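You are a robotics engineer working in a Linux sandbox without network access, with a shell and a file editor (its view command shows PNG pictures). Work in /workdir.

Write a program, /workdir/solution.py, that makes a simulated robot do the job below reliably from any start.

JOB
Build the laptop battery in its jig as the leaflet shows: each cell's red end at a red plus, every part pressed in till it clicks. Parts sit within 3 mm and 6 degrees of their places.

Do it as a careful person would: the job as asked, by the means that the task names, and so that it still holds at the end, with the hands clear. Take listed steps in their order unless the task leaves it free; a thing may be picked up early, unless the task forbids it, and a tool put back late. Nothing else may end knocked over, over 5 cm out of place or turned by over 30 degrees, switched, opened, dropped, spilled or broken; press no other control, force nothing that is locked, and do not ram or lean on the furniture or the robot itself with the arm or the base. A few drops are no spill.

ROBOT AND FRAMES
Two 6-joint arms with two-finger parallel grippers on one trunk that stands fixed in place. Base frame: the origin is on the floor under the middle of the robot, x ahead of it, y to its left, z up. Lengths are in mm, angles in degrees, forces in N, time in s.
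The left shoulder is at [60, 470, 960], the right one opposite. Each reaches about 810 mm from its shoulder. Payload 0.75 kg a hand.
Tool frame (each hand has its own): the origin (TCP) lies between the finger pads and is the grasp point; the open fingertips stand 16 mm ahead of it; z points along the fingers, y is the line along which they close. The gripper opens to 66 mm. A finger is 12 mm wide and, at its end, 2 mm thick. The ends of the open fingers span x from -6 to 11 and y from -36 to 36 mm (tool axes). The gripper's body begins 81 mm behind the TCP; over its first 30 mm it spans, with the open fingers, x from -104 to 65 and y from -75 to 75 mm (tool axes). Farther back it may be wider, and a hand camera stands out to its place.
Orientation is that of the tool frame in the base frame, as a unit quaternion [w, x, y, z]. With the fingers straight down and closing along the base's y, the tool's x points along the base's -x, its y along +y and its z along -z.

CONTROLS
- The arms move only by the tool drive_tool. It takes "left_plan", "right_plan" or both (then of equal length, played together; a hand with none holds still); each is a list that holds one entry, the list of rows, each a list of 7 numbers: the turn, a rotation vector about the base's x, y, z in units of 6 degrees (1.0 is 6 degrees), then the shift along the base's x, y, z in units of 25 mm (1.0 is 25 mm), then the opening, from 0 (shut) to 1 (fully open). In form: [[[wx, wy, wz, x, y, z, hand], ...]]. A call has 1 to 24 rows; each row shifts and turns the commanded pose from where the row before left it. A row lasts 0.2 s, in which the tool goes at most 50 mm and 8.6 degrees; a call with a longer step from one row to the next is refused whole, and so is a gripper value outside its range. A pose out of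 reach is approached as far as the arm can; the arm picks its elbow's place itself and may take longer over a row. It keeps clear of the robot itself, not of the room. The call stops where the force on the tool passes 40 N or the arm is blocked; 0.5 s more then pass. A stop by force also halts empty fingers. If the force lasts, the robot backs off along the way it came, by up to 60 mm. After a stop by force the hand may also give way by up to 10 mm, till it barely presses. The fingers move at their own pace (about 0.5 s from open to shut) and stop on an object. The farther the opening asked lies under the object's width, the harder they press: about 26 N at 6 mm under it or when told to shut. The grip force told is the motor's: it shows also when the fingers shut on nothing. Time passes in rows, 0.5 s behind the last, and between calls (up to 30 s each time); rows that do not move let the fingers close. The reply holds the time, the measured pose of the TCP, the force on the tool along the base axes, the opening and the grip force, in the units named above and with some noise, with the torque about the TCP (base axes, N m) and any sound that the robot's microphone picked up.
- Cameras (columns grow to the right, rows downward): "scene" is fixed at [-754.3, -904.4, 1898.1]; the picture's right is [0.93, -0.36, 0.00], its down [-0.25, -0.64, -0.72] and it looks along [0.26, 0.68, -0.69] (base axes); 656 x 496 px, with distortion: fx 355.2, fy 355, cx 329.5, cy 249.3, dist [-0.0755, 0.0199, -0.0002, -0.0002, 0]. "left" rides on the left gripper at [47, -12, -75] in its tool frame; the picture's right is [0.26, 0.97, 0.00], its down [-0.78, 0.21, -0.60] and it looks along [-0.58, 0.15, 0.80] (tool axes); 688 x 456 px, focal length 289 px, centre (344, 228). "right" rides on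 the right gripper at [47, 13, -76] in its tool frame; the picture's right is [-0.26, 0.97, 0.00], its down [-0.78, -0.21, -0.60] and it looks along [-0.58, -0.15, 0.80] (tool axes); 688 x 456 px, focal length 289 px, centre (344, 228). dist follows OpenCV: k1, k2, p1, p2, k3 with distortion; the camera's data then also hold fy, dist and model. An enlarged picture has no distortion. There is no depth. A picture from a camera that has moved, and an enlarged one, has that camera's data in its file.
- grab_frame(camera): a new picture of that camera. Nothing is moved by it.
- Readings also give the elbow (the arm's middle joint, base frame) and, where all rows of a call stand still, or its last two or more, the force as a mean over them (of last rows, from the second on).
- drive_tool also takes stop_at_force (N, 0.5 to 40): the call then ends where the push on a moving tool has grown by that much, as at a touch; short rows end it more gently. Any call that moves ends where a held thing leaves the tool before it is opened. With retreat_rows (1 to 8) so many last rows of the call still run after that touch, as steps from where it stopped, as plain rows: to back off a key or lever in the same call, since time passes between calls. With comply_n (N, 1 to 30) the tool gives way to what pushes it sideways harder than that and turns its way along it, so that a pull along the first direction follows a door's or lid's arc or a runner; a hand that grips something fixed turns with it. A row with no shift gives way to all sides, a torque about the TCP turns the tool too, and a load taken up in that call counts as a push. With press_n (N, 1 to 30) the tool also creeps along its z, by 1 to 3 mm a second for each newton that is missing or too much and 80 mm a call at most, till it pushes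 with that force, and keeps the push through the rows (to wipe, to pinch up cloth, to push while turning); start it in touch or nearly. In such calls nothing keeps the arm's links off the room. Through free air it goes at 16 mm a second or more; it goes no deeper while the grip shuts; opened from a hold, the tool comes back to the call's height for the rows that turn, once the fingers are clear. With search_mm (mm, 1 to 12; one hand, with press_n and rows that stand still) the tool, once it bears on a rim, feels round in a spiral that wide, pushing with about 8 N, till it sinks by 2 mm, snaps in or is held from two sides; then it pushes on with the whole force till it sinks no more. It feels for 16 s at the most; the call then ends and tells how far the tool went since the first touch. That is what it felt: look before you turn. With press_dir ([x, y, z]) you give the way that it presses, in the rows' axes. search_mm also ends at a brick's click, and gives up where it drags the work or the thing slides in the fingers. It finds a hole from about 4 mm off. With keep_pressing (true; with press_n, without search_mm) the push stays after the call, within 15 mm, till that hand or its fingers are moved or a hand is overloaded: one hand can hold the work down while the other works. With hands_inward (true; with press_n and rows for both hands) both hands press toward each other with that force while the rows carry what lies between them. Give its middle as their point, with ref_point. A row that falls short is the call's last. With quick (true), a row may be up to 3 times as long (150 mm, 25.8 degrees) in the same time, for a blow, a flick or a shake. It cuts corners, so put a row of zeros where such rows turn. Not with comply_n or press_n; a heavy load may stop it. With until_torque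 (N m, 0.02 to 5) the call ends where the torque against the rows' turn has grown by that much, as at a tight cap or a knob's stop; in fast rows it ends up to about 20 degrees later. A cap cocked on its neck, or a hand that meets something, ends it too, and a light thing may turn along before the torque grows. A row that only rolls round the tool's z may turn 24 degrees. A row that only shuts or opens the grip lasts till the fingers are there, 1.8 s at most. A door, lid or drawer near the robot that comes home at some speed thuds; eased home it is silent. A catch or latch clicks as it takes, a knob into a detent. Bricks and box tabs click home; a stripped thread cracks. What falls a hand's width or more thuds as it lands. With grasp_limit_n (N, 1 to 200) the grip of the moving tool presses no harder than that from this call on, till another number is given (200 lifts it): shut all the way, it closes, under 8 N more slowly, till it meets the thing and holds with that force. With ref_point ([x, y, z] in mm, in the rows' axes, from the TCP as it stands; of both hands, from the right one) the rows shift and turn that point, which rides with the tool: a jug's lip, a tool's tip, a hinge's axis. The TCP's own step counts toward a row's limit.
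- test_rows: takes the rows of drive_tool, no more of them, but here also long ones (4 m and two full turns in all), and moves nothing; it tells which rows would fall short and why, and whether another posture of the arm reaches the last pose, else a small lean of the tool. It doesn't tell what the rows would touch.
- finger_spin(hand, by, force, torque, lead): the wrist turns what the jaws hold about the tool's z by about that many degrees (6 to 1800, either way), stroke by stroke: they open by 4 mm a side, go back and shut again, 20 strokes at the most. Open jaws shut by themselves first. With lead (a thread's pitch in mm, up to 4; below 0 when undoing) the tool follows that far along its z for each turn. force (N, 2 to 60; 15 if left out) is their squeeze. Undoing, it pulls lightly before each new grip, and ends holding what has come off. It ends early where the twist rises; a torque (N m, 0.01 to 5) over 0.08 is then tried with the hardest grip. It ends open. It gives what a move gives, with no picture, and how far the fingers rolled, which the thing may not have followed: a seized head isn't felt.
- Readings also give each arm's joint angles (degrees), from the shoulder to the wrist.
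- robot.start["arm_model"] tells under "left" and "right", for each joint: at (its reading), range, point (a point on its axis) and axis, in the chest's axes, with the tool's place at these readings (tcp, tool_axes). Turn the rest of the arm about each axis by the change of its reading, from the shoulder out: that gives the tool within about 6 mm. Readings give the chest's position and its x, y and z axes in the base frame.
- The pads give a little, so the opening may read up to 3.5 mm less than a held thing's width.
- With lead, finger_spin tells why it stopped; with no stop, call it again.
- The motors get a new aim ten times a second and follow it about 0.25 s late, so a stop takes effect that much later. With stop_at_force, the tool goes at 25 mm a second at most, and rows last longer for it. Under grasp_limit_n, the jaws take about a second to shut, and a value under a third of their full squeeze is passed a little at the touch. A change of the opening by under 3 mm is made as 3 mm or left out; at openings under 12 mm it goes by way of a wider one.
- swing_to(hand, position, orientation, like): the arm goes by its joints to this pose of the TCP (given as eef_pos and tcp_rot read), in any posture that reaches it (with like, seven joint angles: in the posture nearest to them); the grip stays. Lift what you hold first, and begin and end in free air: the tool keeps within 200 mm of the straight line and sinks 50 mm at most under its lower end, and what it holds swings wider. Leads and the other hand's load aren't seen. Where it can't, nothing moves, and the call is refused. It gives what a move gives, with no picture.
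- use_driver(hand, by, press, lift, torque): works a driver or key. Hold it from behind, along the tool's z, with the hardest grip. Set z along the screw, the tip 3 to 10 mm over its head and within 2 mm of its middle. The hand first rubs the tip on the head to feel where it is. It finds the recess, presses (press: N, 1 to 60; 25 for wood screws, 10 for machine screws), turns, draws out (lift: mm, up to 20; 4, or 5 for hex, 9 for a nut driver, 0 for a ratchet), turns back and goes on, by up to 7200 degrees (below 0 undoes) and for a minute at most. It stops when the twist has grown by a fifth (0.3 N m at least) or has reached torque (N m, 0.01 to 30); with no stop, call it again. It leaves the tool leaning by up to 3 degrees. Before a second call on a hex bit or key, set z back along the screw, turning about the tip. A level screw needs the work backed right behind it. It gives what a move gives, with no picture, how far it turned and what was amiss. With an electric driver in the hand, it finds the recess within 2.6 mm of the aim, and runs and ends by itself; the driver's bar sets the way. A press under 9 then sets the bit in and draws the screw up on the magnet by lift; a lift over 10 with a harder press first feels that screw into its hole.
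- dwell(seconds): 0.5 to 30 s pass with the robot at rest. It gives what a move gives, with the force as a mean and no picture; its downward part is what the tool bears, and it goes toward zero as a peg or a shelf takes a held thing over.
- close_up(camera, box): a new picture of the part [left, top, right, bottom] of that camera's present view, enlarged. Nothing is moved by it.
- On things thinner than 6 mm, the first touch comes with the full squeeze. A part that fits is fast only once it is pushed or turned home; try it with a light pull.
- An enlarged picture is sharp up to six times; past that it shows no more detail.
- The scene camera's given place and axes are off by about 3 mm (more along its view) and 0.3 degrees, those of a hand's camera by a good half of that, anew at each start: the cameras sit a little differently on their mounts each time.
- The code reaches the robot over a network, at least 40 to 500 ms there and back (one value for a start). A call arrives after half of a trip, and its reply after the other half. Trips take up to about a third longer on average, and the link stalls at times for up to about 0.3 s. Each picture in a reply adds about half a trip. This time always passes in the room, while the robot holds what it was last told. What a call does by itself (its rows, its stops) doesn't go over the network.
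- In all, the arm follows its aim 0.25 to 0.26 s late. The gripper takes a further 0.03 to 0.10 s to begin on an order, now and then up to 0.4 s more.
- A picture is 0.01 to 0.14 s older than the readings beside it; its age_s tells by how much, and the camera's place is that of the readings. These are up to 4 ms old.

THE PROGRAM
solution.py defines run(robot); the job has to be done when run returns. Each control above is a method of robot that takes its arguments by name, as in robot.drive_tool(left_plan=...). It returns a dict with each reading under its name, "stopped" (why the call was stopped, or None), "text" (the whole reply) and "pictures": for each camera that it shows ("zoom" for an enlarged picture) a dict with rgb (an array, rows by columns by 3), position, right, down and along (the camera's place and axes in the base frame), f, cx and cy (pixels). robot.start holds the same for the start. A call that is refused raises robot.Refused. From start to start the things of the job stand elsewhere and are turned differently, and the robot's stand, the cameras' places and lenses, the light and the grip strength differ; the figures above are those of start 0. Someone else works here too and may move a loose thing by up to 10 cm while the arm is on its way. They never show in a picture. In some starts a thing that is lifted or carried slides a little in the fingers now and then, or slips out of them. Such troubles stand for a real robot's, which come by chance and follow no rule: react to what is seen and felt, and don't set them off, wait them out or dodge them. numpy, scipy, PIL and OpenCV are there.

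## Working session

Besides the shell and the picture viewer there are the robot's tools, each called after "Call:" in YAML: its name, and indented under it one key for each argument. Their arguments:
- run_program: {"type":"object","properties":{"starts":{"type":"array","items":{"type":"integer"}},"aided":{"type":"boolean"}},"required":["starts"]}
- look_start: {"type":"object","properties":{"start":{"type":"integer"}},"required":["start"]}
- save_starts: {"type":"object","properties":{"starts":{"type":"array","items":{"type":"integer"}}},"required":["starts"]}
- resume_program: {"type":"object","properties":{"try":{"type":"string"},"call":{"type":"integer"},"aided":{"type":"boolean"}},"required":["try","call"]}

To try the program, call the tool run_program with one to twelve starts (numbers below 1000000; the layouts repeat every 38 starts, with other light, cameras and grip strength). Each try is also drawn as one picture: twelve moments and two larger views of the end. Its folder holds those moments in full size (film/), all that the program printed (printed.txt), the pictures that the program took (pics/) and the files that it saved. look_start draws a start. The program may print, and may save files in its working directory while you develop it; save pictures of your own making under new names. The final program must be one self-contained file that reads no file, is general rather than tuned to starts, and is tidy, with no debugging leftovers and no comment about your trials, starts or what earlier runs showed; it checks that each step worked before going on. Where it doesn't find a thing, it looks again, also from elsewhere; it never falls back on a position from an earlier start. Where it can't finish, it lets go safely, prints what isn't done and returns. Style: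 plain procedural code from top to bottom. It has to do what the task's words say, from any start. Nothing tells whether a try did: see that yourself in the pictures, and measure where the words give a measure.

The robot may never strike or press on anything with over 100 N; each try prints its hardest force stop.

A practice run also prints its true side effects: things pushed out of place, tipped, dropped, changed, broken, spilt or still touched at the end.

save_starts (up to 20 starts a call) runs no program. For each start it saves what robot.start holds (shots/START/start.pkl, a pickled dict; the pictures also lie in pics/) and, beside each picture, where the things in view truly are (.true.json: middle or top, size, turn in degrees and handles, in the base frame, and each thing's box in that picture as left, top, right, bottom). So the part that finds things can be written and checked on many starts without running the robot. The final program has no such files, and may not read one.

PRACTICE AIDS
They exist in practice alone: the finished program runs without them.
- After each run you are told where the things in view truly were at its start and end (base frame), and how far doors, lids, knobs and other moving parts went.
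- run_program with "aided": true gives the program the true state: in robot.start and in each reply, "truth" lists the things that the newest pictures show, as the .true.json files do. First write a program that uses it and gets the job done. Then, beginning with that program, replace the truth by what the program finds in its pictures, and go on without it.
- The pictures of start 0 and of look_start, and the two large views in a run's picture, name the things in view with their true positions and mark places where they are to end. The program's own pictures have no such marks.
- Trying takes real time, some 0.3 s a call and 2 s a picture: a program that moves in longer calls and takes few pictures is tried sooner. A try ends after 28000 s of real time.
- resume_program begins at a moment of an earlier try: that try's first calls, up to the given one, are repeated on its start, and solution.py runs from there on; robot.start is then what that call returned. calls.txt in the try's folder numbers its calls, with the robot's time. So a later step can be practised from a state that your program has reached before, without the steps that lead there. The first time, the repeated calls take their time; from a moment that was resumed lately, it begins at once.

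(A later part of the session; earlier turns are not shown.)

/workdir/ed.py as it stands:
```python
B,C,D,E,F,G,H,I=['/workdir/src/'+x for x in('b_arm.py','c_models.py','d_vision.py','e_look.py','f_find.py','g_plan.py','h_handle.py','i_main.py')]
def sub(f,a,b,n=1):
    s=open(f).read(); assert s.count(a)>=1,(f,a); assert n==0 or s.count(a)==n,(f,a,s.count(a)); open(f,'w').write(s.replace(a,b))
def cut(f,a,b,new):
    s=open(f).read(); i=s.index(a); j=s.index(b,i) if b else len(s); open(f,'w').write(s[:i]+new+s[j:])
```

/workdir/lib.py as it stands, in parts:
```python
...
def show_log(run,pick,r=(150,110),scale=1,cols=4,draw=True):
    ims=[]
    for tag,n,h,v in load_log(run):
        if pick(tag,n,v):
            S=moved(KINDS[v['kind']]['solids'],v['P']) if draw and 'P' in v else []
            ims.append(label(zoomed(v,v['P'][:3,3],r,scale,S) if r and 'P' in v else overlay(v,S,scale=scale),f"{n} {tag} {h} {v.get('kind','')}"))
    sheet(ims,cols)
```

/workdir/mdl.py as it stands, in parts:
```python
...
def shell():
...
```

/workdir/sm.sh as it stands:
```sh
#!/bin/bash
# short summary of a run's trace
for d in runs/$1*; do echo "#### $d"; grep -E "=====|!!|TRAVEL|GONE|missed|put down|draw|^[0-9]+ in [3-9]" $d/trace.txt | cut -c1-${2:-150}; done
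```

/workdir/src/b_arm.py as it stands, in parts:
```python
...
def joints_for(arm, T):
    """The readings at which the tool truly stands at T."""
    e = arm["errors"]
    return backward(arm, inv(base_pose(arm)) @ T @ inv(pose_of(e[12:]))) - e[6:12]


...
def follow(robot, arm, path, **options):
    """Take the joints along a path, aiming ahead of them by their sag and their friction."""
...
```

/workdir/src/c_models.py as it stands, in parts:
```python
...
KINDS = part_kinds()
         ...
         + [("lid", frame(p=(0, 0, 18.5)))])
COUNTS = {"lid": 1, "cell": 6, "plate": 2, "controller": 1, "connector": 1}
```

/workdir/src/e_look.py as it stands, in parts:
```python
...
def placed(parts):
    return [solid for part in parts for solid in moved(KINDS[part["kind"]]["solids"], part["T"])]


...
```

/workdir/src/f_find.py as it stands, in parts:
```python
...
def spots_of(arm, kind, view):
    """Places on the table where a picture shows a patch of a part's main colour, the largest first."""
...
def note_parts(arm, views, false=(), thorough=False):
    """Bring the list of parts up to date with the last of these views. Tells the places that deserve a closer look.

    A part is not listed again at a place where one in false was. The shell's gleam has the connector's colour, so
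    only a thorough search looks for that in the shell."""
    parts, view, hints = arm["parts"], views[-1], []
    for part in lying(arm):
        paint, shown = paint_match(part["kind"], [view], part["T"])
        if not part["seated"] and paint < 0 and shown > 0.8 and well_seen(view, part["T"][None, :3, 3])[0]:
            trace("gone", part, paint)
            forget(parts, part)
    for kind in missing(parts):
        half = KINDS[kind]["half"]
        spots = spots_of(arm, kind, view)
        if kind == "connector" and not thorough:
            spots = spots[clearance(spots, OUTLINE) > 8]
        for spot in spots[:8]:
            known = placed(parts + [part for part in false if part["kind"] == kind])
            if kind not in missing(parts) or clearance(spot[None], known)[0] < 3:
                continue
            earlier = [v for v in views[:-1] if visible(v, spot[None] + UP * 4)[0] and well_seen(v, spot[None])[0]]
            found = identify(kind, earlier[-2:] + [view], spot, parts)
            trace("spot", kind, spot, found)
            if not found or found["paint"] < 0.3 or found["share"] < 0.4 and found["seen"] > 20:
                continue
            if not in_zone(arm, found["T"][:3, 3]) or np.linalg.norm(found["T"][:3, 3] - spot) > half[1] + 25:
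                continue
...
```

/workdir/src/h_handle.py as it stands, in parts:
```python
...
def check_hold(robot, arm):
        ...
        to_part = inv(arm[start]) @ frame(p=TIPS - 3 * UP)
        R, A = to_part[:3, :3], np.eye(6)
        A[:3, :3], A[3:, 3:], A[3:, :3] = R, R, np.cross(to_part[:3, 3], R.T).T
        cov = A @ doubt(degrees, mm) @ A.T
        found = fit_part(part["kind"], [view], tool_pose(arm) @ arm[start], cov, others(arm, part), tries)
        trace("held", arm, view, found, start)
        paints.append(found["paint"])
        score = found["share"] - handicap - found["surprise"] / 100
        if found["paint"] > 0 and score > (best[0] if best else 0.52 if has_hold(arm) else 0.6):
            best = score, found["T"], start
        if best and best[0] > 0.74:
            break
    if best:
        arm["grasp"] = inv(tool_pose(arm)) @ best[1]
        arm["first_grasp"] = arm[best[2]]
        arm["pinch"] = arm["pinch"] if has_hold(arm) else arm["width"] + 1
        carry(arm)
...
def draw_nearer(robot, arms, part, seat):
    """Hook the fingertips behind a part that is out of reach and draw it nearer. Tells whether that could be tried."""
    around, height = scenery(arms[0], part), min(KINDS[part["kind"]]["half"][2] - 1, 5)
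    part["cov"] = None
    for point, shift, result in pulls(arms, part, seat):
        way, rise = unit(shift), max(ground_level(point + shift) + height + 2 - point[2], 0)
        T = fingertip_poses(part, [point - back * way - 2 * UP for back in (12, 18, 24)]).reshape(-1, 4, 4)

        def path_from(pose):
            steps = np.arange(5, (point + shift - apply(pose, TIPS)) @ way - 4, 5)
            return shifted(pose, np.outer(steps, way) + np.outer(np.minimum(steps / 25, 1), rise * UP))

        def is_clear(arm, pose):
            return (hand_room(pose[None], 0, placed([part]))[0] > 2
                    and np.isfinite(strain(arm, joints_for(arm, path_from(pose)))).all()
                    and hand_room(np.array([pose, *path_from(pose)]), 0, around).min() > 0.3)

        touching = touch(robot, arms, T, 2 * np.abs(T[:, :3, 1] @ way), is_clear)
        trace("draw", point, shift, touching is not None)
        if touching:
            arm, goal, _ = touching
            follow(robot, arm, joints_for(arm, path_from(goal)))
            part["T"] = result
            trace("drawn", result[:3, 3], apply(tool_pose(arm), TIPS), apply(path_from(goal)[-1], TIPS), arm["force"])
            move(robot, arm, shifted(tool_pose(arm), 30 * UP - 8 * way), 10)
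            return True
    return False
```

Call:
run_program:
  starts: [18,6,10,2,3,19]
  aided: true

```text
start 18: the program ran to its end; ended at 313 s after 130 calls; force stops 0; side effects: none; picture: runs/029_start18/film.png
truly, at the start (base frame, mm): controller board middle [589.0, -260.0, 750.0], turned -31.0 degrees; battery connector middle [380.0, -267.0, 753.0], turned -98.0 degrees; contact plate middle [428.0, -153.0, 757.0], turned -90.0 degrees; contact plate middle [428.0, -203.0, 757.0], turned -90.0 degrees; battery cell middle [396.0, 283.0, 757.0], turned -145.0 degrees; battery cell middle [468.0, 292.0, 757.0], turned 90.0 degrees; battery cell middle [522.0, 387.0, 749.0], turned 106.0 degrees; battery cell middle [371.0, 188.0, 757.0], turned 50.0 degrees; battery cell middle [468.0, 202.0, 757.0], turned -90.0 degrees; battery cell middle [518.0, 202.0, 757.0], turned -90.0 degrees; battery lid middle [640.0, 183.0, 755.0], turned 66.0 degrees; battery shell middle [477.0, 22.0, 758.0], turned -90.0 degrees; battery parts board middle [513.0, 22.0, 748.0], turned -90.0 degrees
truly, at the end (base frame, mm): controller board middle [589.0, -260.0, 750.0], turned -31.0 degrees; contact plate middle [428.0, -153.0, 757.0], turned -90.0 degrees; contact plate middle [428.0, -203.0, 757.0], turned -90.0 degrees; battery cell middle [396.0, 283.0, 757.0], turned -145.0 degrees; battery cell middle [468.0, 292.0, 757.0], turned 90.0 degrees; battery cell middle [522.0, 387.0, 749.0], turned 106.0 degrees; battery cell middle [371.0, 188.0, 757.0], turned 50.0 degrees; battery cell middle [468.0, 202.0, 757.0], turned -90.0 degrees; battery cell middle [518.0, 202.0, 757.0], turned -90.0 degrees; battery lid middle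 [468.0, 22.0, 767.0], turned -90.0 degrees
The battery is built.

start 6: the program ran to its end; ended at 666 s after 303 calls; force stops 0; side effects: none; picture: runs/029_start6/film.png
truly, at the start (base frame, mm): controller board middle [562.0, -351.0, 750.0], turned 141.0 degrees; battery connector middle [295.0, -147.0, 748.0], turned -102.0 degrees; contact plate middle [378.0, -303.0, 757.0], turned -90.0 degrees; contact plate middle [378.0, -353.0, 757.0], turned -90.0 degrees; battery cell middle [368.0, 142.0, 757.0], turned -90.0 degrees; battery cell middle [418.0, 142.0, 757.0], turned 90.0 degrees; battery cell middle [479.0, 234.0, 749.0], turned -166.0 degrees; battery cell middle [285.0, 61.0, 749.0], turned 89.0 degrees; battery cell middle [418.0, 52.0, 757.0], turned -90.0 degrees; battery cell middle [509.0, 47.0, 757.0], turned -81.0 degrees; battery lid middle [625.0, -82.0, 753.0], turned -93.0 degrees; battery shell middle [427.0, -128.0, 758.0], turned -90.0 degrees; battery parts board middle [463.0, -128.0, 748.0], turned -90.0 degrees
truly, at the end (base frame, mm): controller board middle [562.0, -351.0, 750.0], turned 141.0 degrees; contact plate middle [378.0, -303.0, 757.0], turned -90.0 degrees; contact plate middle [378.0, -353.0, 757.0], turned -90.0 degrees; battery cell middle [368.0, 142.0, 757.0], turned -90.0 degrees; battery cell middle [418.0, 142.0, 757.0], turned 90.0 degrees; battery cell middle [479.0, 234.0, 749.0], turned -166.0 degrees; battery cell middle [285.0, 61.0, 749.0], turned 89.0 degrees; battery cell middle [418.0, 52.0, 757.0], turned -90.0 degrees; battery lid middle [625.0, -82.0, 753.0], turned -93.0 degrees; battery shell middle [427.0, -128.0, 758.0], turned -90.0 degrees
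truly, parts that move: door lever turns from 0 (shut) to 40 (open) degrees: -0 at the start, -0 to -0 on the way, -0 at the end
Not done: lid

start 10: the program ran to its end; ended at 229 s after 102 calls; force stops 0; side effects: none; picture: runs/029_start10/film.png
truly, at the start (base frame, mm): battery connector middle [327.0, -64.0, 753.0], turned -171.0 degrees; contact plate middle [378.0, -353.0, 757.0], turned -90.0 degrees; battery cell middle [368.0, 142.0, 757.0], turned -90.0 degrees; battery cell middle [418.0, 142.0, 757.0], turned 90.0 degrees; battery cell middle [468.0, 142.0, 757.0], turned -90.0 degrees; battery cell middle [327.0, 54.0, 757.0], turned -40.0 degrees; battery cell middle [418.0, 52.0, 757.0], turned -90.0 degrees; battery cell middle [529.0, -21.0, 757.0], turned -65.0 degrees; battery lid middle [620.0, -184.0, 754.0], turned 126.0 degrees; battery shell middle [427.0, -128.0, 758.0], turned -90.0 degrees; battery parts board middle [463.0, -128.0, 748.0], turned -90.0 degrees
truly, at the end (base frame, mm): controller board middle [307.0, -472.0, 747.0], turned 70.0 degrees; battery connector middle [327.0, -64.0, 753.0], turned -171.0 degrees; battery cell middle [368.0, 142.0, 757.0], turned -90.0 degrees; battery cell middle [418.0, 142.0, 757.0], turned 90.0 degrees; battery cell middle [468.0, 142.0, 757.0], turned -90.0 degrees; battery cell middle [327.0, 54.0, 757.0], turned -41.0 degrees; battery cell middle [418.0, 52.0, 757.0], turned -90.0 degrees; battery cell middle [529.0, -21.0, 757.0], turned -65.0 degrees; battery lid middle [418.0, -128.0, 767.0], turned -90.0 degrees; battery shell middle [426.0, -128.0, 758.0], turned -90.0 degrees
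The battery is built.

start 2: the program ran to its end; ended at 222 s after 104 calls; force stops 0; side effects: none; picture: runs/029_start2/film.png
truly, at the start (base frame, mm): controller board middle [293.0, -429.0, 742.0], turned 8.0 degrees; battery connector middle [342.0, -396.0, 753.0], turned 166.0 degrees; contact plate middle [328.0, -253.0, 757.0], turned -90.0 degrees; contact plate middle [328.0, -303.0, 757.0], turned -90.0 degrees; battery cell middle [329.0, 284.0, 749.0], turned 118.0 degrees; battery cell middle [368.0, 192.0, 757.0], turned 90.0 degrees; battery cell middle [436.0, 285.0, 749.0], turned -61.0 degrees; battery cell middle [318.0, 102.0, 757.0], turned 90.0 degrees; battery cell middle [368.0, 102.0, 757.0], turned -90.0 degrees; battery cell middle [499.0, 102.0, 757.0], turned -139.0 degrees; battery lid middle [571.0, -162.0, 754.0], turned -72.0 degrees; battery shell middle [377.0, -78.0, 758.0], turned -90.0 degrees; battery parts board middle [413.0, -78.0, 748.0], turned -90.0 degrees; battery leaflet middle [770.0, -71.0, 873.0], turned -91.0 degrees
truly, at the end (base frame, mm): controller board middle [293.0, -429.0, 742.0], turned 8.0 degrees; battery connector middle [342.0, -396.0, 753.0], turned 166.0 degrees; battery cell middle [329.0, 284.0, 749.0], turned 118.0 degrees; battery cell middle [368.0, 192.0, 757.0], turned 90.0 degrees; battery cell middle [436.0, 285.0, 749.0], turned -61.0 degrees; battery cell middle [318.0, 102.0, 757.0], turned 90.0 degrees; battery cell middle [368.0, 102.0, 757.0], turned -90.0 degrees; battery cell middle [499.0, 102.0, 757.0], turned -139.0 degrees; battery lid middle [368.0, -78.0, 767.0], turned -90.0 degrees; yellow plug middle [562.0, -777.0, 745.0],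 turned -90.0 degrees
The battery is built.

start 3: the program ran to its end; ended at 185 s after 82 calls; force stops 0; side effects: none; picture: runs/029_start3/film.png
truly, at the start (base frame, mm): controller board middle [520.0, -414.0, 750.0], turned -161.0 degrees; battery connector middle [507.0, -341.0, 753.0], turned 42.0 degrees; contact plate middle [378.0, -303.0, 757.0], turned -90.0 degrees; contact plate middle [378.0, -353.0, 757.0], turned -90.0 degrees; battery cell middle [319.0, 207.0, 754.0], turned 113.0 degrees; battery cell middle [418.0, 142.0, 757.0], turned 90.0 degrees; battery cell middle [433.0, 240.0, 749.0], turned -113.0 degrees; battery cell middle [368.0, 52.0, 757.0], turned 90.0 degrees; battery cell middle [418.0, 52.0, 757.0], turned -90.0 degrees; battery cell middle [508.0, 39.0, 757.0], turned -27.0 degrees; battery lid middle [584.0, -177.0, 755.0], turned -65.0 degrees; battery shell middle [427.0, -128.0, 758.0], turned -90.0 degrees; battery parts board middle [463.0, -128.0, 748.0], turned -90.0 degrees
truly, at the end (base frame, mm): controller board middle [520.0, -414.0, 750.0], turned -161.0 degrees; battery connector middle [507.0, -341.0, 753.0], turned 42.0 degrees; contact plate middle [378.0, -353.0, 757.0], turned -90.0 degrees; battery cell middle [368.0, 52.0, 757.0], turned 90.0 degrees; battery cell middle [418.0, 52.0, 757.0], turned -90.0 degrees; battery cell middle [508.0, 39.0, 757.0], turned -27.0 degrees; battery lid middle [418.0, -127.0, 767.0], turned -90.0 degrees; battery shell middle [427.0, -127.0, 758.0], turned -90.0 degrees
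The battery is built.

start 19: the program ran to its end; ended at 182 s after 85 calls; force stops 0; side effects: none; picture: runs/029_start19/film.png
truly, at the start (base frame, mm): controller board middle [533.0, -224.0, 750.0], turned -100.0 degrees; battery connector middle [295.0, -162.0, 745.0], turned -116.0 degrees; contact plate middle [378.0, -203.0, 757.0], turned -90.0 degrees; contact plate middle [378.0, -253.0, 757.0], turned -90.0 degrees; battery cell middle [340.0, 321.0, 753.0], turned 110.0 degrees; battery cell middle [418.0, 242.0, 757.0], turned 90.0 degrees; battery cell middle [450.0, 335.0, 749.0], turned 100.0 degrees; battery cell middle [321.0, 193.0, 757.0], turned -91.0 degrees; battery cell middle [418.0, 152.0, 757.0], turned -90.0 degrees; battery cell middle [468.0, 152.0, 757.0], turned -90.0 degrees; battery lid middle [590.0, 105.0, 755.0], turned -122.0 degrees; battery shell middle [427.0, -28.0, 758.0], turned -90.0 degrees; battery parts board middle [463.0, -28.0, 748.0], turned -90.0 degrees
truly, at the end (base frame, mm): controller board middle [533.0, -224.0, 750.0], turned -100.0 degrees; battery connector middle [295.0, -162.0, 745.0], turned -116.0 degrees; contact plate middle [378.0, -203.0, 757.0], turned -90.0 degrees; contact plate middle [378.0, -253.0, 757.0], turned -90.0 degrees; battery cell middle [340.0, 321.0, 753.0], turned 110.0 degrees; battery cell middle [418.0, 242.0, 757.0], turned 90.0 degrees; battery cell middle [450.0, 335.0, 749.0], turned 100.0 degrees; battery cell middle [321.0, 193.0, 757.0], turned -91.0 degrees; battery cell middle [418.0, 152.0, 757.0], turned -90.0 degrees; battery cell middle [468.0, 152.0, 757.0], turned -90.0 degrees; battery lid middle [419.0, -27.0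, 767.0], turned -90.0 degrees
The battery is built.
```

```bash
cd /workdir && ./sm.sh 029 170; grep -vE "settle|  look" runs/029_start6/trace.txt | cut -c1-190 | head -80
```

```text
#### runs/029_start10
55 draw [224.59 -39.86   6.18] [-60.9  -43.77   0.  ] True
56 drawn [140.95 -99.98   6.18] [171.05 -74.83  13.51] [169.14 -78.67   7.35] [ 8.39  5.79 -3.09]
94   !! ['heard: snap'] None right [ 0.18 -0.04 18.5 ] [ 4.7  2.8 20. ]
100 ========= lid [ 0.   0.  18.5] cpu 22 t 220.3
#### runs/029_start18
37 draw [197.87 149.42   6.17] [-68.67  30.16  -0.  ] False
37 draw [181.41 111.92   6.39] [-68.67  30.16  -0.  ] False
37 draw [181.41 111.92   6.39] [-45.78  20.11  -0.  ] False
37 draw [214.34 186.91   5.95] [-68.67  30.16  -0.  ] False
37 draw [197.87 149.42   6.17] [-45.78  20.11  -0.  ] False
37 draw [214.34 186.91   5.95] [-45.78  20.11  -0.  ] False
37 draw [230.81 224.4    5.74] [-68.67  30.16  -0.  ] False
37 draw [197.87 149.42   6.17] [-22.89  10.05  -0.  ] False
37 draw [214.34 186.91   5.95] [-22.89  10.05  -0.  ] False
37 draw [230.81 224.4    5.74] [-45.78  20.11  -0.  ] False
48 draw [181.41 111.92   6.39] [-22.89  10.05  -0.  ] True
49 drawn [156.79 171.67   6.17] [168.88 117.04  10.42] [166.76 118.36   5.  ] [11.68 -7.28 -4.6 ]
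71 draw [161.11 119.8    6.87] [-44.13  23.51  -0.  ] True
72 drawn [126.95 192.39   6.87] [125.17 137.15  16.64] [122.75 139.6    8.17] [ 8.51 -5.94 -3.57]
122   !! ['heard: snap'] None left [ 0.54 15.1  19.51] [-5.5  5.7 15.8]
128 ========= lid [ 0.   0.  18.5] cpu 28 t 300.9
#### runs/029_start19
77   !! ['heard: snap'] None right [  0.33 -60.74  18.9 ] [-6.3 -4.3  4.6]
83 ========= lid [ 0.   0.  18.5] cpu 15 t 171.4
#### runs/029_start2
54 draw [229.63 -75.6    5.38] [-71.47 -22.74   0.  ] True
55 drawn [ 131.48 -106.84    5.38] [168.51 -96.69  10.75] [164.54 -96.31   6.71] [ 9.77  5.26 -3.29]
96   !! ['heard: snap'] None right [ 0.22  0.04 18.01] [ 0.3  0.7 18.5]
102 ========= lid [ 0.   0.  18.5] cpu 25 t 212.5
#### runs/029_start3
74   !! ['heard: snap'] None right [  0.01 -14.18  20.88] [ 1.7  0.3 15.2]
80 ========= lid [ 0.   0.  18.5] cpu 12 t 175.8
#### runs/029_start6
{'OPENBLAS_NUM_THREADS': '1', 'OMP_NUM_THREADS': '1'} 2
0        mount right share 0.96 seen 201 sur 0.4 [ 0.   -0.02 -0.02 -0.81  0.02 -0.69]
0        mount left share 0.98 seen 200 sur 0.7 [ 0.02 -0.03  0.05 -0.59 -1.11 -0.49]
4        mount right share 1.00 seen 201 sur 0.5 [-0.03 -0.01 -0.04 -0.76  0.3  -0.81]
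5        jig r [52. 24. 77. -2. 65. 53.] share 0.80 seen 1535 sur 0.9 [   1.33   -1.88    0.93    0.99 -116.64   -0.49] 
7        spot lid [197.6  -40.47   6.  ] share 0.89 seen 61 sur 2.0 paint 0.17/0.35 [207.86  45.92   2.28]
7        spot cell [ 94.82 171.22   6.  ] share 0.93 seen 60 sur 0.0 paint 0.79/0.66 [ 90.87 175.75   9.45]
7        spot plate [ -41.16 -233.5     6.  ] share 0.84 seen 43 sur 0.3 paint 0.87/1.00 [ -40.01 -223.65    8.5 ]
7        spot plate [ -41.6  -181.64    6.  ] share 0.85 seen 53 sur 0.0 paint 0.77/1.00 [ -40.29 -175.59    8.95]
7        spot controller [ 136.16 -214.11    6.  ] share 0.63 seen 19 sur 0.2 paint 0.35/0.21 [  78.81 -235.37    2.16]
7        spot connector [211.66 -13.01   6.  ] share 0.84 seen 25 sur 0.0 paint 0.83/0.92 [212.56 -15.29  -1.3 ]
9        spot cell [  2.43 187.18   6.  ] share 0.99 seen 81 sur 0.0 paint 0.85/0.87 [ -0.15 180.73   8.75]
12        spot lid [195.77  75.13   6.  ] share 0.66 seen 97 sur 4.0 paint 0.30/0.41 [237.21  51.39  -2.45]
12        spot lid [-172.2    28.11    6.  ] share 0.24 seen 164 sur 16.0 paint 0.43/0.19 [ -5.21 -97.26   5.54]
12        spot controller [ 101.38 -186.89    6.  ] share 0.90 seen 105 sur 0.1 paint 0.72/1.00 [ 143.94 -222.92    1.52]
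14        spot lid [196.81 -40.5    6.  ] share 0.89 seen 128 sur 2.5 paint 0.22/0.35 [208.16  45.59   1.81]
14        spot lid [-163.15   44.41    6.  ] share 0.41 seen 106 sur 0.9 paint 0.32/0.32 [-178.26  -39.89   -3.8 ]
14        spot cell [ 91.42 189.59   6.  ] share 0.95 seen 87 sur 0.0 paint 0.90/1.00 [ 91.03 175.36   8.8 ]
14        spot cell [ -0.06 273.12   6.  ] share 0.89 seen 46 sur 0.1 paint 0.59/0.62 [ -0.08 266.43  10.69]
14        spot cell [-51.32 288.39   6.  ] share 0.97 seen 65 sur 0.0 paint 0.82/0.85 [-50.04 272.25   9.01]
20        mount left share 0.98 seen 200 sur 0.7 [ 0.   -0.03  0.07 -0.6  -1.02 -0.28]
21        jig l [-53.  33.  63.  -9.  73. -52.] share 0.88 seen 1465 sur 4.0 [ -0.6   -2.24  -3.23  11.96 -13.05   5.7 ] 
23        spot lid [198.82 113.53   6.  ] share 0.91 seen 64 sur 0.4 paint 0.42/0.54 [195.26  49.91   6.8 ]
23        spot cell [-126.48  167.82    6.  ] share 0.67 seen 27 sur 0.0 paint 0.40/0.21 [-153.22  181.71    0.94]
25        spot cell [103.86 179.41   6.  ] share 0.00 seen 0 sur 0.0 paint 0.80/1.00 [ 91.55 175.79   7.83]
28        spot lid [-171.59   -1.42    6.  ] share 0.80 seen 35 sur 0.0 paint 0.40/0.25 [-186.57   64.2    -2.15]
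30        spot cell [-130.38  170.51    6.  ] share 0.97 seen 37 sur 0.1 paint 0.64/0.38 [-132.98  188.79    2.12]
36    search [-70.84 -86.16 246.51] left 162 ['lid']
36        spot lid [198.51  24.05   6.  ] share 0.90 seen 208 sur 0.0 paint 0.43/1.00 [205.96  45.59   4.25]
39    search [ 134.28 -108.41  287.54] left 137 ['lid']
39        spot lid [201.6    7.69   6.  ] share 0.88 seen 418 sur 0.0 paint 0.73/1.00 [207.09  45.97   3.7 ]
41    search [-65.62  18.4  275.32] left 128 ['lid']
43    search [-71.88 -35.21 270.79] left 110 ['lid']
45    search [-72.56 -87.23 270.39] left 106 ['lid']
47    search [ -68.89 -151.69  270.44] left 100 ['lid']
47        spot lid [205.4  -56.87   6.  ] share 0.80 seen 71 sur 0.0 paint 0.11/0.25 [277.44 -47.54  -5.32]
47        spot lid [-167.73  -34.96    6.  ] share 0.82 seen 174 sur 0.2 paint 0.60/0.59 [-290.83 -176.25   -5.59]
49    search [  -1.95 -143.81  260.84] left 87 ['lid']
49        spot lid [197.52   0.66   6.  ] share 0.92 seen 199 sur 0.0 paint 0.74/0.93 [206.43  45.42   4.75]
51    search [ -16.36 -205.13  264.25] left 81 ['lid']
53    search [ -56.49 -176.09  273.59] left 73 ['lid']
53        spot lid [193.8  -59.66   6.  ] share 0.92 seen 191 sur 0.0 paint 0.38/0.79 [207.35  46.03   3.36]
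55    search [ -25.5  -307.88  274.  ] left 72 ['lid']
55        spot lid [196.89 -30.69   6.  ] share 0.91 seen 279 sur 0.0 paint 0.69/0.89 [206.91  45.84   3.94]
57    search [  41.45 -307.94  269.09] left 61 ['lid']
57        spot lid [199.5   6.2   6. ] share 0.91 seen 467 sur 0.0 paint 0.74/1.00 [206.96  45.87   4.05]
57        spot lid [-178.45 -121.68    6.  ] share 0.66 seen 58 sur 0.0 paint 0.56/0.47 [-295.17 -145.97   -2.9 ]
59    search [  31.48 -391.52  272.42] left 56 ['lid']
59        spot lid [200.48 -42.25   6.  ] share 0.93 seen 317 sur 0.1 paint 0.63/1.00 [207.2   46.47   3.8 ]
59        spot lid [ 119.52 -456.47    6.  ] share 0.07 seen 131 sur 0.2 paint 0.20/0.56 [-276.09 -312.87   -1.62]
61    search [ -59.04 -398.31  265.56] left 49 ['lid']
61        spot lid [-177.61 -269.11    6.  ] share 0.46 seen 191 sur 0.1 paint 0.73/0.72 [-303.28 -240.41   -8.92]
63    search [ -88.09 -468.5   268.25] left 48 ['lid']
65    search [-107.   -465.5   267.24] left 44 ['lid']
67    search [ -24.37 -463.7   268.29] left 43 ['lid']
67        spot lid [-174.81 -264.16    6.  ] share 0.65 seen 46 sur 6.7 paint -0.41/0.50 [-338.64 -228.27    4.72]
69    search [  94.1  -418.98  256.85] left 41 ['lid']
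71    search [ 179.24 -418.49  250.41] left 37 ['lid']
76    search [-12.43 329.01 265.31] left 35 ['lid']
76        spot lid [-166.24  300.63    6.  ] share 0.37 seen 43 sur 1.5 paint 0.17/0.28 [-173.41  202.52    0.43]
78    search [-54.7  263.63 268.12] left 20 ['lid']
80    search [ 72.59 381.96 265.55] left 14 ['lid']
82    search [140.34 375.35 267.42] left 8 ['lid']
84    search [197.97 378.28 268.73] left 6 ['lid']
86    search [216.85 357.86 266.68] left 4 ['lid']
89    search [-64.98 375.39 249.45] left 3 ['lid']
91    search [-93.71 351.46 250.39] left 0 ['lid']
96    search [-17.9  -24.07 188.98] left 167 ['lid']
98    search [-76.15  -8.32 195.89] left 155 ['lid']
100    search [-55.92 -45.59 193.48] left 150 ['lid']
102    search [  4.17 -73.44 192.63] left 149 ['lid']
102        spot lid [182.81  18.83   6.  ] share 1.00 seen 56 sur 5.6 paint 0.03/0.17 [196.46  51.04   9.39]
104    search [ 26.1   -9.89 186.8 ] left 145 ['lid']
104        spot lid [199.2  113.56   6.  ] share 0.91 seen 44 sur 0.0 paint 0.28/0.31 [193.46  12.81   6.56]
106    search [ 85.66 -96.14 192.11] left 131 ['lid']
106        spot lid [198.67 -11.26   6.  ] share 0.98 seen 333 sur 0.0 paint 0.71/0.77 [206.83  46.27   4.01]
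106        spot lid [-175.62   44.4     6.  ] share 0.13 seen 324 sur 0.6 paint 0.23/0.53 [-241.84  -39.86   -1.48]
108    search [ 87.71  56.34 308.9 ] left 125 ['lid']
108        spot lid [204.53  57.7    6.  ] share 1.00 seen 478 sur 0.0 paint 0.88/1.00 [206.4   46.05   4.64]
110    search [  55.14 -112.71  194.51] left 106 ['lid']
```

```bash
cd /workdir && for s in 10 18 2; do echo "## $s"; grep -E -A14 "drawn" runs/029_start$s/trace.txt | grep -E "drawn|seen lid|off" | cut -c1-170; grep -B3 "True$" runs/029_start$s/trace.txt | grep -E "touch" ; done
```

```text
## 10
56 drawn [140.95 -99.98   6.18] [171.05 -74.83  13.51] [169.14 -78.67   7.35] [ 8.39  5.79 -3.09]
60    seen lid share 1.00 seen 309 sur 4.9 paint 0.89/0.94 [  -0.26   -0.23 -147.55  141.08  -97.4     7.09] true [141, -96, 7] 123.0/0
63    seen lid share 0.95 seen 504 sur 0.1 paint 0.92/0.97 [   0.02   -0.28 -147.59  141.    -96.87    6.69] true [141, -96, 7] 123.0/0
63 off 373.3324806138365 False False 0
55      touch [242.22 -26.14   6.53] tip [242.15 -26.3    6.3 ] F [-12.1  -8.4   4.1]
## 18
49 drawn [156.79 171.67   6.17] [168.88 117.04  10.42] [166.76 118.36   5.  ] [11.68 -7.28 -4.6 ]
53    seen lid share 1.00 seen 276 sur 3.1 paint 0.82/0.69 [  0.53   0.71 151.66 156.09 169.64   6.72] true [156, 169, 7] 62.0/0
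56    seen lid share 1.00 seen 591 sur 0.2 paint 0.91/0.88 [  0.34  -0.09 151.97 155.65 169.11   6.87] true [156, 169, 7] 62.0/0
56 off 442.8541635957254 False False 0
72 drawn [126.95 192.39   6.87] [125.17 137.15  16.64] [122.75 139.6    8.17] [ 8.51 -5.94 -3.57]
77    seen lid share 1.00 seen 224 sur 14.5 paint 0.82/0.72 [ -0.65  -0.06 143.77 128.91 188.91   6.93] true [129, 189, 7] 54.0/0
79    seen lid share 0.98 seen 512 sur 0.1 paint 0.91/0.97 [  0.27  -0.25 143.77 128.87 188.75   6.62] true [129, 189, 7] 54.0/0
79 off 446.5978796609373 False False 0
48      touch [203.38 102.27   4.39] tip [203.84 101.87   5.72] F [-11.9   8.8   4.8]
71      touch [180.12 109.05   8.04] tip [179.72 109.28   8.2 ] F [-9.6  7.2  5. ]
## 2
55 drawn [ 131.48 -106.84    5.38] [168.51 -96.69  10.75] [164.54 -96.31   6.71] [ 9.77  5.26 -3.29]
59    seen lid share 0.99 seen 278 sur 7.8 paint 0.91/1.00 [   0.03    0.72   14.83  132.22 -103.59    6.2 ] true [132, -103, 7] -75.0/0
61    seen lid share 0.99 seen 671 sur 0.1 paint 0.92/1.00 [  -0.21    0.53   14.71  132.16 -103.1     6.63] true [132, -103, 7] -75.0/0
61 off 190.2227136863069 False False 0
54      touch [245.54 -70.54   5.09] tip [246.26 -70.13   6.49] F [-7.9 -4.9  3.5]
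```

```bash
cd /workdir && cat > /tmp/e3.py <<'EOF'
from ed import *
sub(F,'''    A part is not listed again at a place where one in false was. The shell's gleam has the connector's colour, so
    only a thorough search looks for that in the shell."""''','''    A part is not listed again at a place where one in false was, and a plainer kind displaces a less plain one. The
    shell's gleam has the connector's colour, so only a thorough search looks for that in the shell."""''')
sub(F,'''        half = KINDS[kind]["half"]
        spots = spots_of(arm, kind, view)
''','''        half, plainer = KINDS[kind]["half"], list(COUNTS)[:list(COUNTS).index(kind) + 1]
        spots = spots_of(arm, kind, view)
''')
sub(F,'''            known = placed(parts + [part for part in false if part["kind"] == kind])
''','''            known = placed([part for part in parts if part["seated"] or part["kind"] in plainer]
                           + [part for part in false if part["kind"] == kind])
''')
sub(C,'''COUNTS = {"lid": 1, "cell": 6, "plate": 2, "controller": 1, "connector": 1}''','''COUNTS = {"lid": 1, "cell": 6, "plate": 2, "controller": 1, "connector": 1}      # the plainest to see first''')
sub(H,'''            follow(robot, arm, joints_for(arm, path_from(goal)))
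''','''            for stretch in np.array_split(joints_for(arm, path_from(goal)), 3):
                follow(robot, arm, stretch)
''')
sub(H,"for back in (12, 18, 24)]","for back in (16, 23, 30)]")
sub(H,'''if found["paint"] > 0 and score >''','''if found["paint"] > (-0.25 if found["share"] > 0.9 and found["seen"] > 60 else 0) and score >''')
EOF
PYTHONPATH=/workdir python /tmp/e3.py; grep -n "=====" runs/025_start18/trace.txt | head -5; awk '/========= plate \[ -4.5 -35.5/{f=1} f{print} /========= plate \[-4.5 35.5/{exit}' runs/025_start18/trace.txt | grep -vE "  look|spot" | cut -c1-215
```

```text
159:147 ========= controller [22.  0. 12.] cpu 35 t 379.1
257:254 ========= connector [37.   0.  11.5] cpu 54 t 619.3
286:295 ========= plate [ -4.5 -35.5  12. ] cpu 60 t 707.0
407:461 ========= plate [-4.5 35.5 12. ] cpu 78 t 1025.2
446:521 ========= cell [  6.5 -71.   12. ] cpu 87 t 1155.2
295 ========= plate [ -4.5 -35.5  12. ] cpu 60 t 707.0
297    seen plate share 0.90 seen 116 sur 1.0 paint 0.69/1.00 [   2.31    1.29  -89.78  -39.97 -225.1     8.59] true [-40, -225, 9] -90.0/0
299    seen plate share 0.86 seen 251 sur 3.3 paint 0.78/1.00 [  -2.34   -2.29  -90.    -40.03 -225.71    9.35] true [-40, -225, 9] -90.0/0
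299 off 263.6377155731466 False False 0
299 PLAN plate [ -40.03 -225.71    9.35] 4.9 r w4 tip[0, -11, 1] a[0.0, 0.3, -1.0] | l w4 tip[0, 12, 3] a[-0.0, -0.9, -0.5] @[-137, 68, 65]
303    pick share 0.88 seen 129 sur 1.6 paint 0.67/0.95 [ -39.9  -225.3     9.39] true [-40, -225, 9] -90.0/0
307        settle [-0.21  0.1   0.32 -0.56  0.04 -0.69]
311    held first_grasp share 0.83 seen 144 sur 1.2 paint 0.58/0.58 w 2.9 d [-0.96  0.83 -0.42] [0.97 0.03 0.01] at [ -40.89 -224.77   40.12] true [-41, -225, 40] -90.0/2
311 PLAN plate [ -40.89 -224.77   40.12] 4.8 r w4 tip[0, -10, 1] a[-0.0, 0.2, -1.0] | l w4 tip[0, 12, 3] a[-0.0, -0.9, -0.5] @[-138, -112, 65]
315    held first_grasp share 0.89 seen 143 sur 1.2 paint 0.33/0.58 w 2.9 d [-0.28  1.21 -0.14] [ 1.1  -0.06 -0.13] at [-139.85 -113.75   62.94] true [-140, -114, 62] 0.0/30
320    offer share 0.91 seen 117 sur 0.5 paint -0.05/0.88 [-0.3  -0.45 -0.59  0.44  0.23 -0.55] [-139.64 -113.58   62.23] true [-140, -114, 62] 0.0/30
322    offer share 0.88 seen 139 sur 0.6 paint 0.10/0.88 [-0.34 -0.39 -0.76  0.55  0.11 -0.35] [-139.45 -113.68   62.36] true [-140, -114, 62] 0.0/30
326        settle [-0.1   0.31 -0.31 -2.01 -1.06  0.94]
329        settle [-0.08  0.11  0.21 -0.07 -0.46  0.58]
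337    held first_grasp share 0.74 seen 118 sur 1.0 paint 0.07/0.56 w 2.9 d [-0.3  -2.25  0.66] [-0.32  0.21 -0.03] at [-138.4  -114.34   62.55] true [-139, -114, 62] 0.0/29
337    held grasp share 0.71 seen 103 sur 0.4 paint 0.13/0.62 w 2.9 d [-1.25  1.48  0.33] [0.97 0.54 0.33] at [-138.75 -114.17   61.22] true [-139, -114, 62] 0.0/29
337    held grasp share 0.97 seen 37 sur 1.0 paint 0.07/0.56 w 2.9 d [-4.74  2.42 -1.59] [ 1.94  1.73 -1.03] at [-137.89 -112.54   60.34] true [-139, -114, 62] 0.0/29
337 PLAN plate [-137.89 -112.54   60.34] 1.2 l w4 tip[-1, 10, 5] a[-0.1, -0.9, -0.5]
342    held first_grasp share 0.97 seen 34 sur 1.1 paint -0.07/0.50 w 2.9 d [-0.14 -1.05 -0.11] [ 0.64 -0.03  0.21] at [-7.55 37.21 39.8 ] true [-5, 36, 39] 85.0/1
342    held grasp share 1.00 seen 33 sur 0.1 paint -0.07/0.56 w 2.9 d [-0.07 -0.45  0.06] [ 0.74 -0.01  1.21] at [-6.71 37.15 39.26] true [-5, 36, 39] 85.0/1
342    held grasp share 1.00 seen 34 sur 0.2 paint 0.00/0.56 w 2.9 d [ 0.02 11.26 -0.81] [ 5.07 -0.04  1.8 ] at [-8.17 37.18 35.13] true [-5, 36, 39] 85.0/1
342        shell share 0.95 seen 865 sur 0.4 [-0.01 -0.02 -0.07 -0.12  0.1   0.03]
346        settle [-0.12 -0.    0.21  0.39  0.22  0.84]
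349        settle [ 0.   -0.08 -0.23  0.09 -0.13  0.38]
350      lower want [-0.   0.   9.5] is [-0.11 -0.48 -0.14  0.89 -0.71 13.96] F [-5.3  7.3  7.6]
351      lower want [-0.  0.  1.] is [ 0.04 -0.64 -0.04 -0.21 -1.09  6.52] F [-9.3 10.1 10.5]
353    held first_grasp share 0.90 seen 30 sur 0.7 paint -0.07/0.44 w 2.9 d [-0.26 -0.69 -0.02] [ 0.55 -0.02  0.16] at [-4.92 34.56 18.12] true [-2, 33, 22] 86.0/16
353    held grasp share 0.91 seen 55 sur 1.4 paint -0.08/0.38 w 2.9 d [ 0.83 -8.49  1.99] [-2.4  -0.47  1.69] at [-2.29 33.9  20.09] true [-2, 33, 22] 86.0/16
353    held grasp share 0.81 seen 69 sur 1.0 paint -0.16/0.31 w 2.9 d [ -0.93 -18.29   2.84] [-4.93 -0.22 -1.03] at [-3.59 34.31 23.56] true [-2, 33, 22] 86.0/16
353 in 5.996145320334941
354 PLAN plate [-4.34 34.97 43.73] 1.2 l w4 tip[-1, 10, 5] a[-0.1, -0.9, -0.5]
356    held first_grasp share 0.94 seen 34 sur 0.9 paint -0.07/0.50 w 2.9 d [-0.16 -1.04 -0.36] [ 0.46 -0.08  0.2 ] at [-4.64 35.35 41.46] true [-1, 34, 46] 85.0/16
356    held grasp share 0.98 seen 60 sur 1.6 paint -0.14/0.50 w 2.9 d [ 1.45 -9.56  1.5 ] [-2.8  -0.63  2.01] at [-1.63 34.56 43.57] true [-1, 34, 46] 85.0/16
356    held grasp share 0.80 seen 83 sur 1.4 paint -0.16/0.33 w 2.9 d [ -0.41 -21.93   2.45] [-5.54 -0.52 -2.59] at [-4.48 34.98 48.08] true [-1, 34, 46] 85.0/16
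356        shell share 0.95 seen 861 sur 0.4 [-0.01 -0.01 -0.15  0.03  0.   -0.  ]
360        settle [ 0.15 -0.18  0.27  0.58  0.96  0.74]
363        settle [-0.21 -0.05 -0.35  0.85 -0.06  0.37]
366        settle [ 0.05 -0.04  0.24 -0.13  0.08  0.09]
367      lower want [-0.   0.   9.5] is [ 0.01  0.01  0.1  -0.43  0.1  10.46] F [-3.9  6.3  5. ]
368      lower want [-0.  0.  1.] is [-0.14 -0.34  0.25 -0.37 -0.43  5.92] F [-6.9  9.6  9.9]
370    held first_grasp share 0.96 seen 28 sur 0.6 paint -0.08/0.38 w 2.9 d [-0.26 -0.79 -0.15] [ 0.43 -0.04  0.17] at [-4.73 35.04 17.28] true [-2, 34, 23] 86.0/20
370    held grasp share 0.98 seen 56 sur 0.2 paint -0.07/0.44 w 2.9 d [ 0.05 -1.29  0.44] [-0.07 -0.11  1.45] at [-3.36 34.85 17.17] true [-2, 34, 23] 86.0/20
370    held grasp share 0.90 seen 49 sur 0.3 paint -0.16/0.38 w 2.9 d [-1.8  -5.23  1.18] [-1.78  0.55  3.04] at [-1.12 35.34 17.98] true [-2, 34, 23] 86.0/20
370 in 4.912548745265908
371 PLAN plate [-4.21 35.56 43.58] 1.2 l w4 tip[-1, 10, 5] a[-0.1, -0.9, -0.5]
373    held first_grasp share 0.91 seen 34 sur 0.8 paint 0.00/0.50 w 2.9 d [-0.17 -0.99 -0.54] [ 0.37 -0.11  0.19] at [-3.6  36.01 42.89] true [0, 34, 48] 85.0/19
373    held grasp share 0.67 seen 75 sur 1.4 paint -0.07/0.56 w 2.9 d [ -1.76 -11.61  -0.37] [-3.18  0.55  0.81] at [-1.4  36.52 45.78] true [0, 34, 48] 85.0/19
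373    held grasp share 0.92 seen 77 sur 0.8 paint -0.22/0.44 w 2.9 d [  1.66 -16.8    2.26] [-5.17 -0.81  1.41] at [-0.1  35.07 47.31] true [0, 34, 48] 85.0/19
373        shell share 0.95 seen 824 sur 0.3 [-0.01 -0.01 -0.13  0.03  0.03 -0.01]
377        settle [ 0.19 -0.18  0.13  1.07  0.84  0.34]
380        settle [-0.32 -0.12  0.01  0.52  0.24  0.59]
383        settle [-0.3  -0.07 -0.08 -0.03  0.06  0.7 ]
384      lower want [-0.   0.7  9.5] is [-0.19  0.12  0.02  0.51  0.5  10.17] F [-3.2  5.8  4.6]
385      lower want [-0.   0.7  1. ] is [-0.27 -0.32  0.2   1.11  0.37  5.21] F [-6.7  7.7  8.5]
387    held first_grasp share 0.97 seen 31 sur 0.5 paint 0.00/0.31 w 2.9 d [-0.24 -0.72 -0.26] [ 0.35 -0.06  0.17] at [-3.31 35.98 16.47] true [0, 34, 22] 85.0/21
387    held grasp share 0.92 seen 61 sur 0.5 paint -0.07/0.44 w 2.9 d [ 0.62 -4.34  0.88] [-1.25 -0.36  1.33] at [-1.59 35.56 17.39] true [0, 34, 22] 85.0/21
387    held grasp share 0.93 seen 28 sur 0.3 paint -0.14/0.50 w 2.9 d [  0.03 -14.2    0.74] [-4.51  0.02  0.69] at [-0.67 35.92 20.59] true [0, 34, 22] 85.0/21
387 in 4.174399598930919
388 PLAN plate [-2.95 36.91 43.65] 1.2 l w4 tip[-1, 10, 5] a[-0.1, -0.9, -0.5]
390    held first_grasp share 0.97 seen 34 sur 0.8 paint -0.07/0.50 w 2.9 d [-0.16 -1.01 -0.53] [ 0.3  -0.11  0.19] at [-4.47 35.41 41.01] true [-1, 34, 47] 85.0/21
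390    held grasp share 0.98 seen 61 sur 0.3 paint 0.00/0.50 w 2.9 d [ 0.8  -2.5  -0.37] [ 0.26 -0.28  1.6 ] at [-3.21 35.13 40.41] true [-1, 34, 47] 85.0/21
390    held grasp share 0.94 seen 31 sur 0.2 paint 0.00/0.69 w 2.9 d [-0.02  0.96  0.07] [0.72 0.03 4.25] at [-1.04 35.22 38.79] true [-1, 34, 47] 85.0/21
390        shell share 0.94 seen 866 sur 0.4 [-0.01 -0.02 -0.14  0.06  0.03 -0.02]
394        settle [-0.04 -0.06 -0.11  0.55  0.55  1.26]
397        settle [-0.   -0.26  0.28 -0.12  0.63 -0.29]
400        settle [0.07 0.01 0.01 0.98 0.41 0.88]
403        settle [-0.    0.01 -0.14  0.18  0.2  -0.02]
404      lower want [-0.  -0.7  9.5] is [ 0.06 -0.05 -0.04 -0.6  -0.29  9.26] F [-3.2  5.9  5.1]
405      lower want [-0.  -0.7  1. ] is [-0.04 -0.5   0.19 -0.44 -0.42  5.42] F [-8.3  9.8 10.3]
407    held first_grasp share 0.93 seen 28 sur 0.6 paint -0.09/0.31 w 2.9 d [-0.24 -0.76 -0.24] [ 0.36 -0.06  0.18] at [-4.9  34.92 16.84] true [-2, 33, 23] 85.0/22
407    held grasp share 0.95 seen 56 sur 0.4 paint -0.07/0.50 w 2.9 d [ 0.38 -4.57  0.77] [-1.35 -0.24  1.26] at [-3.2  34.61 17.9 ] true [-2, 33, 23] 85.0/22
407    held grasp share 0.92 seen 48 sur 0.3 paint 0.10/0.19 w 2.9 d [-0.47 11.8  -0.12] [4.26 0.11 2.98] at [-4.11 34.95 12.1 ] true [-2, 33, 23] 85.0/22
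407 in 4.555948510840507
413 put down [-61.1   59.84  39.26]
418    seen plate share 0.98 seen 117 sur 1.0 paint 0.83/1.00 [  4.82  -0.84 149.11 -78.08  32.97   8.94] true [-77, 33, 9] -31.0/0
420    seen plate share 0.90 seen 259 sur 1.6 paint 0.92/1.00 [ -0.04   0.51 149.22 -77.56  32.77   9.16] true [-77, 33, 9] -31.0/0
420 off 85.39304278308009 False False 0
420 PLAN plate [-77.56  32.77   9.16] 0.1 l w4 tip[0, -10, -1] a[-0.0, -0.3, -1.0]
423    pick share 0.86 seen 132 sur 0.8 paint 0.80/0.89 [-77.47  32.29   9.12] true [-77, 33, 9] -31.0/0
427        settle [ 0.23 -0.27  0.09  0.44  0.49  1.23]
430        settle [-0.02  0.16  0.15 -0.01  0.51  0.56]
434    held first_grasp share 0.89 seen 113 sur 0.5 paint 0.50/0.32 w 3.2 d [0.05 1.04 0.32] [0.38 0.1  0.2 ] at [-77.31  31.91  37.96] true [-77, 32, 38] -31.0/1
434 PLAN plate [-77.31  31.91  37.96] 0.0 l w4 tip[0, -10, -1] a[-0.0, -0.2, -1.0]
436    held first_grasp share 0.95 seen 115 sur 0.8 paint 0.24/0.26 w 3.2 d [0.63 0.55 0.88] [ 0.49 -0.07  0.13] at [-5.16 36.47 39.41] true [-4, 37, 39] -90.0/1
436        shell share 0.76 seen 1354 sur 0.0 [ 0.01  0.   -0.02  0.1   0.01  0.01]
440        settle [ 0.06 -0.21 -0.03  0.2  -0.28  1.05]
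443        settle [ 0.03 -0.01 -0.06  0.79  0.84 -0.57]
446        settle [-0.14 -0.08  0.07  0.6   0.01  0.92]
449        settle [ 0.16 -0.03 -0.12  0.23  0.26 -0.52]
450      lower want [ 0.  -0.7  9. ] is [-0.02 -0.16  0.06  1.15 -0.36 10.29] F [ 1.5 -0.8  2.7]
451      lower want [ 0.  -0.7 -1.5] is [-0.02 -0.19  0.27  1.37 -0.03  1.35] F [-1.4 -0.4  6. ]
453    held first_grasp share 0.91 seen 95 sur 0.7 paint 0.29/0.11 w 3.2 d [ 0.45 -0.52  0.57] [0.56 0.02 0.03] at [-3.19 35.37 13.39] true [-2, 35, 13] -89.0/1
453 in 2.106900045730649
454      push 5.0 tip [ 6.26 35.56 12.69] F [-2.2  1.6  7.5]
455   !! ['heard: snap'] None left [ 4.97 35.53 11.66] [-6.8  6.1 11.3]
455      push 9.5 tip [ 4.97 35.53 11.66] F [-6.8  6.1 11.3]
461    seen plate share 0.80 seen 121 sur 1.0 paint 0.62/0.58 [ 0.32 -0.29 90.8  -4.52 35.34 12.23] true [-4, 35, 12] -89.0/0
461 off 0.11237059343225757 True True 0
461 ========= plate [-4.5 35.5 12. ] cpu 78 t 1025.2
```

```bash
cd /workdir && export OMP_NUM_THREADS=1 OPENBLAS_NUM_THREADS=1 && sed -n 36,60p lib.py && python -c "
from lib import *
show_log('025_start18',lambda tag,n,v: 311<=n<=356,r=(90,70),scale=2,cols=4)
"
```

```text
        if 'png' in L[-1][3]: L[-1][3]['rgb']=cv2.imdecode(L[-1][3].pop('png'),1)
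def show_log(run,pick,r=(150,110),scale=1,cols=4,draw=True):
    ims=[]
    for tag,n,h,v in load_log(run):
        if pick(tag,n,v):
            S=moved(KINDS[v['kind']]['solids'],v['P']) if draw and 'P' in v else []
            ims.append(label(zoomed(v,v['P'][:3,3],r,scale,S) if r and 'P' in v else overlay(v,S,scale=scale),f"{n} {tag} {h} {v.get('kind','')}"))
    sheet(ims,cols)
```

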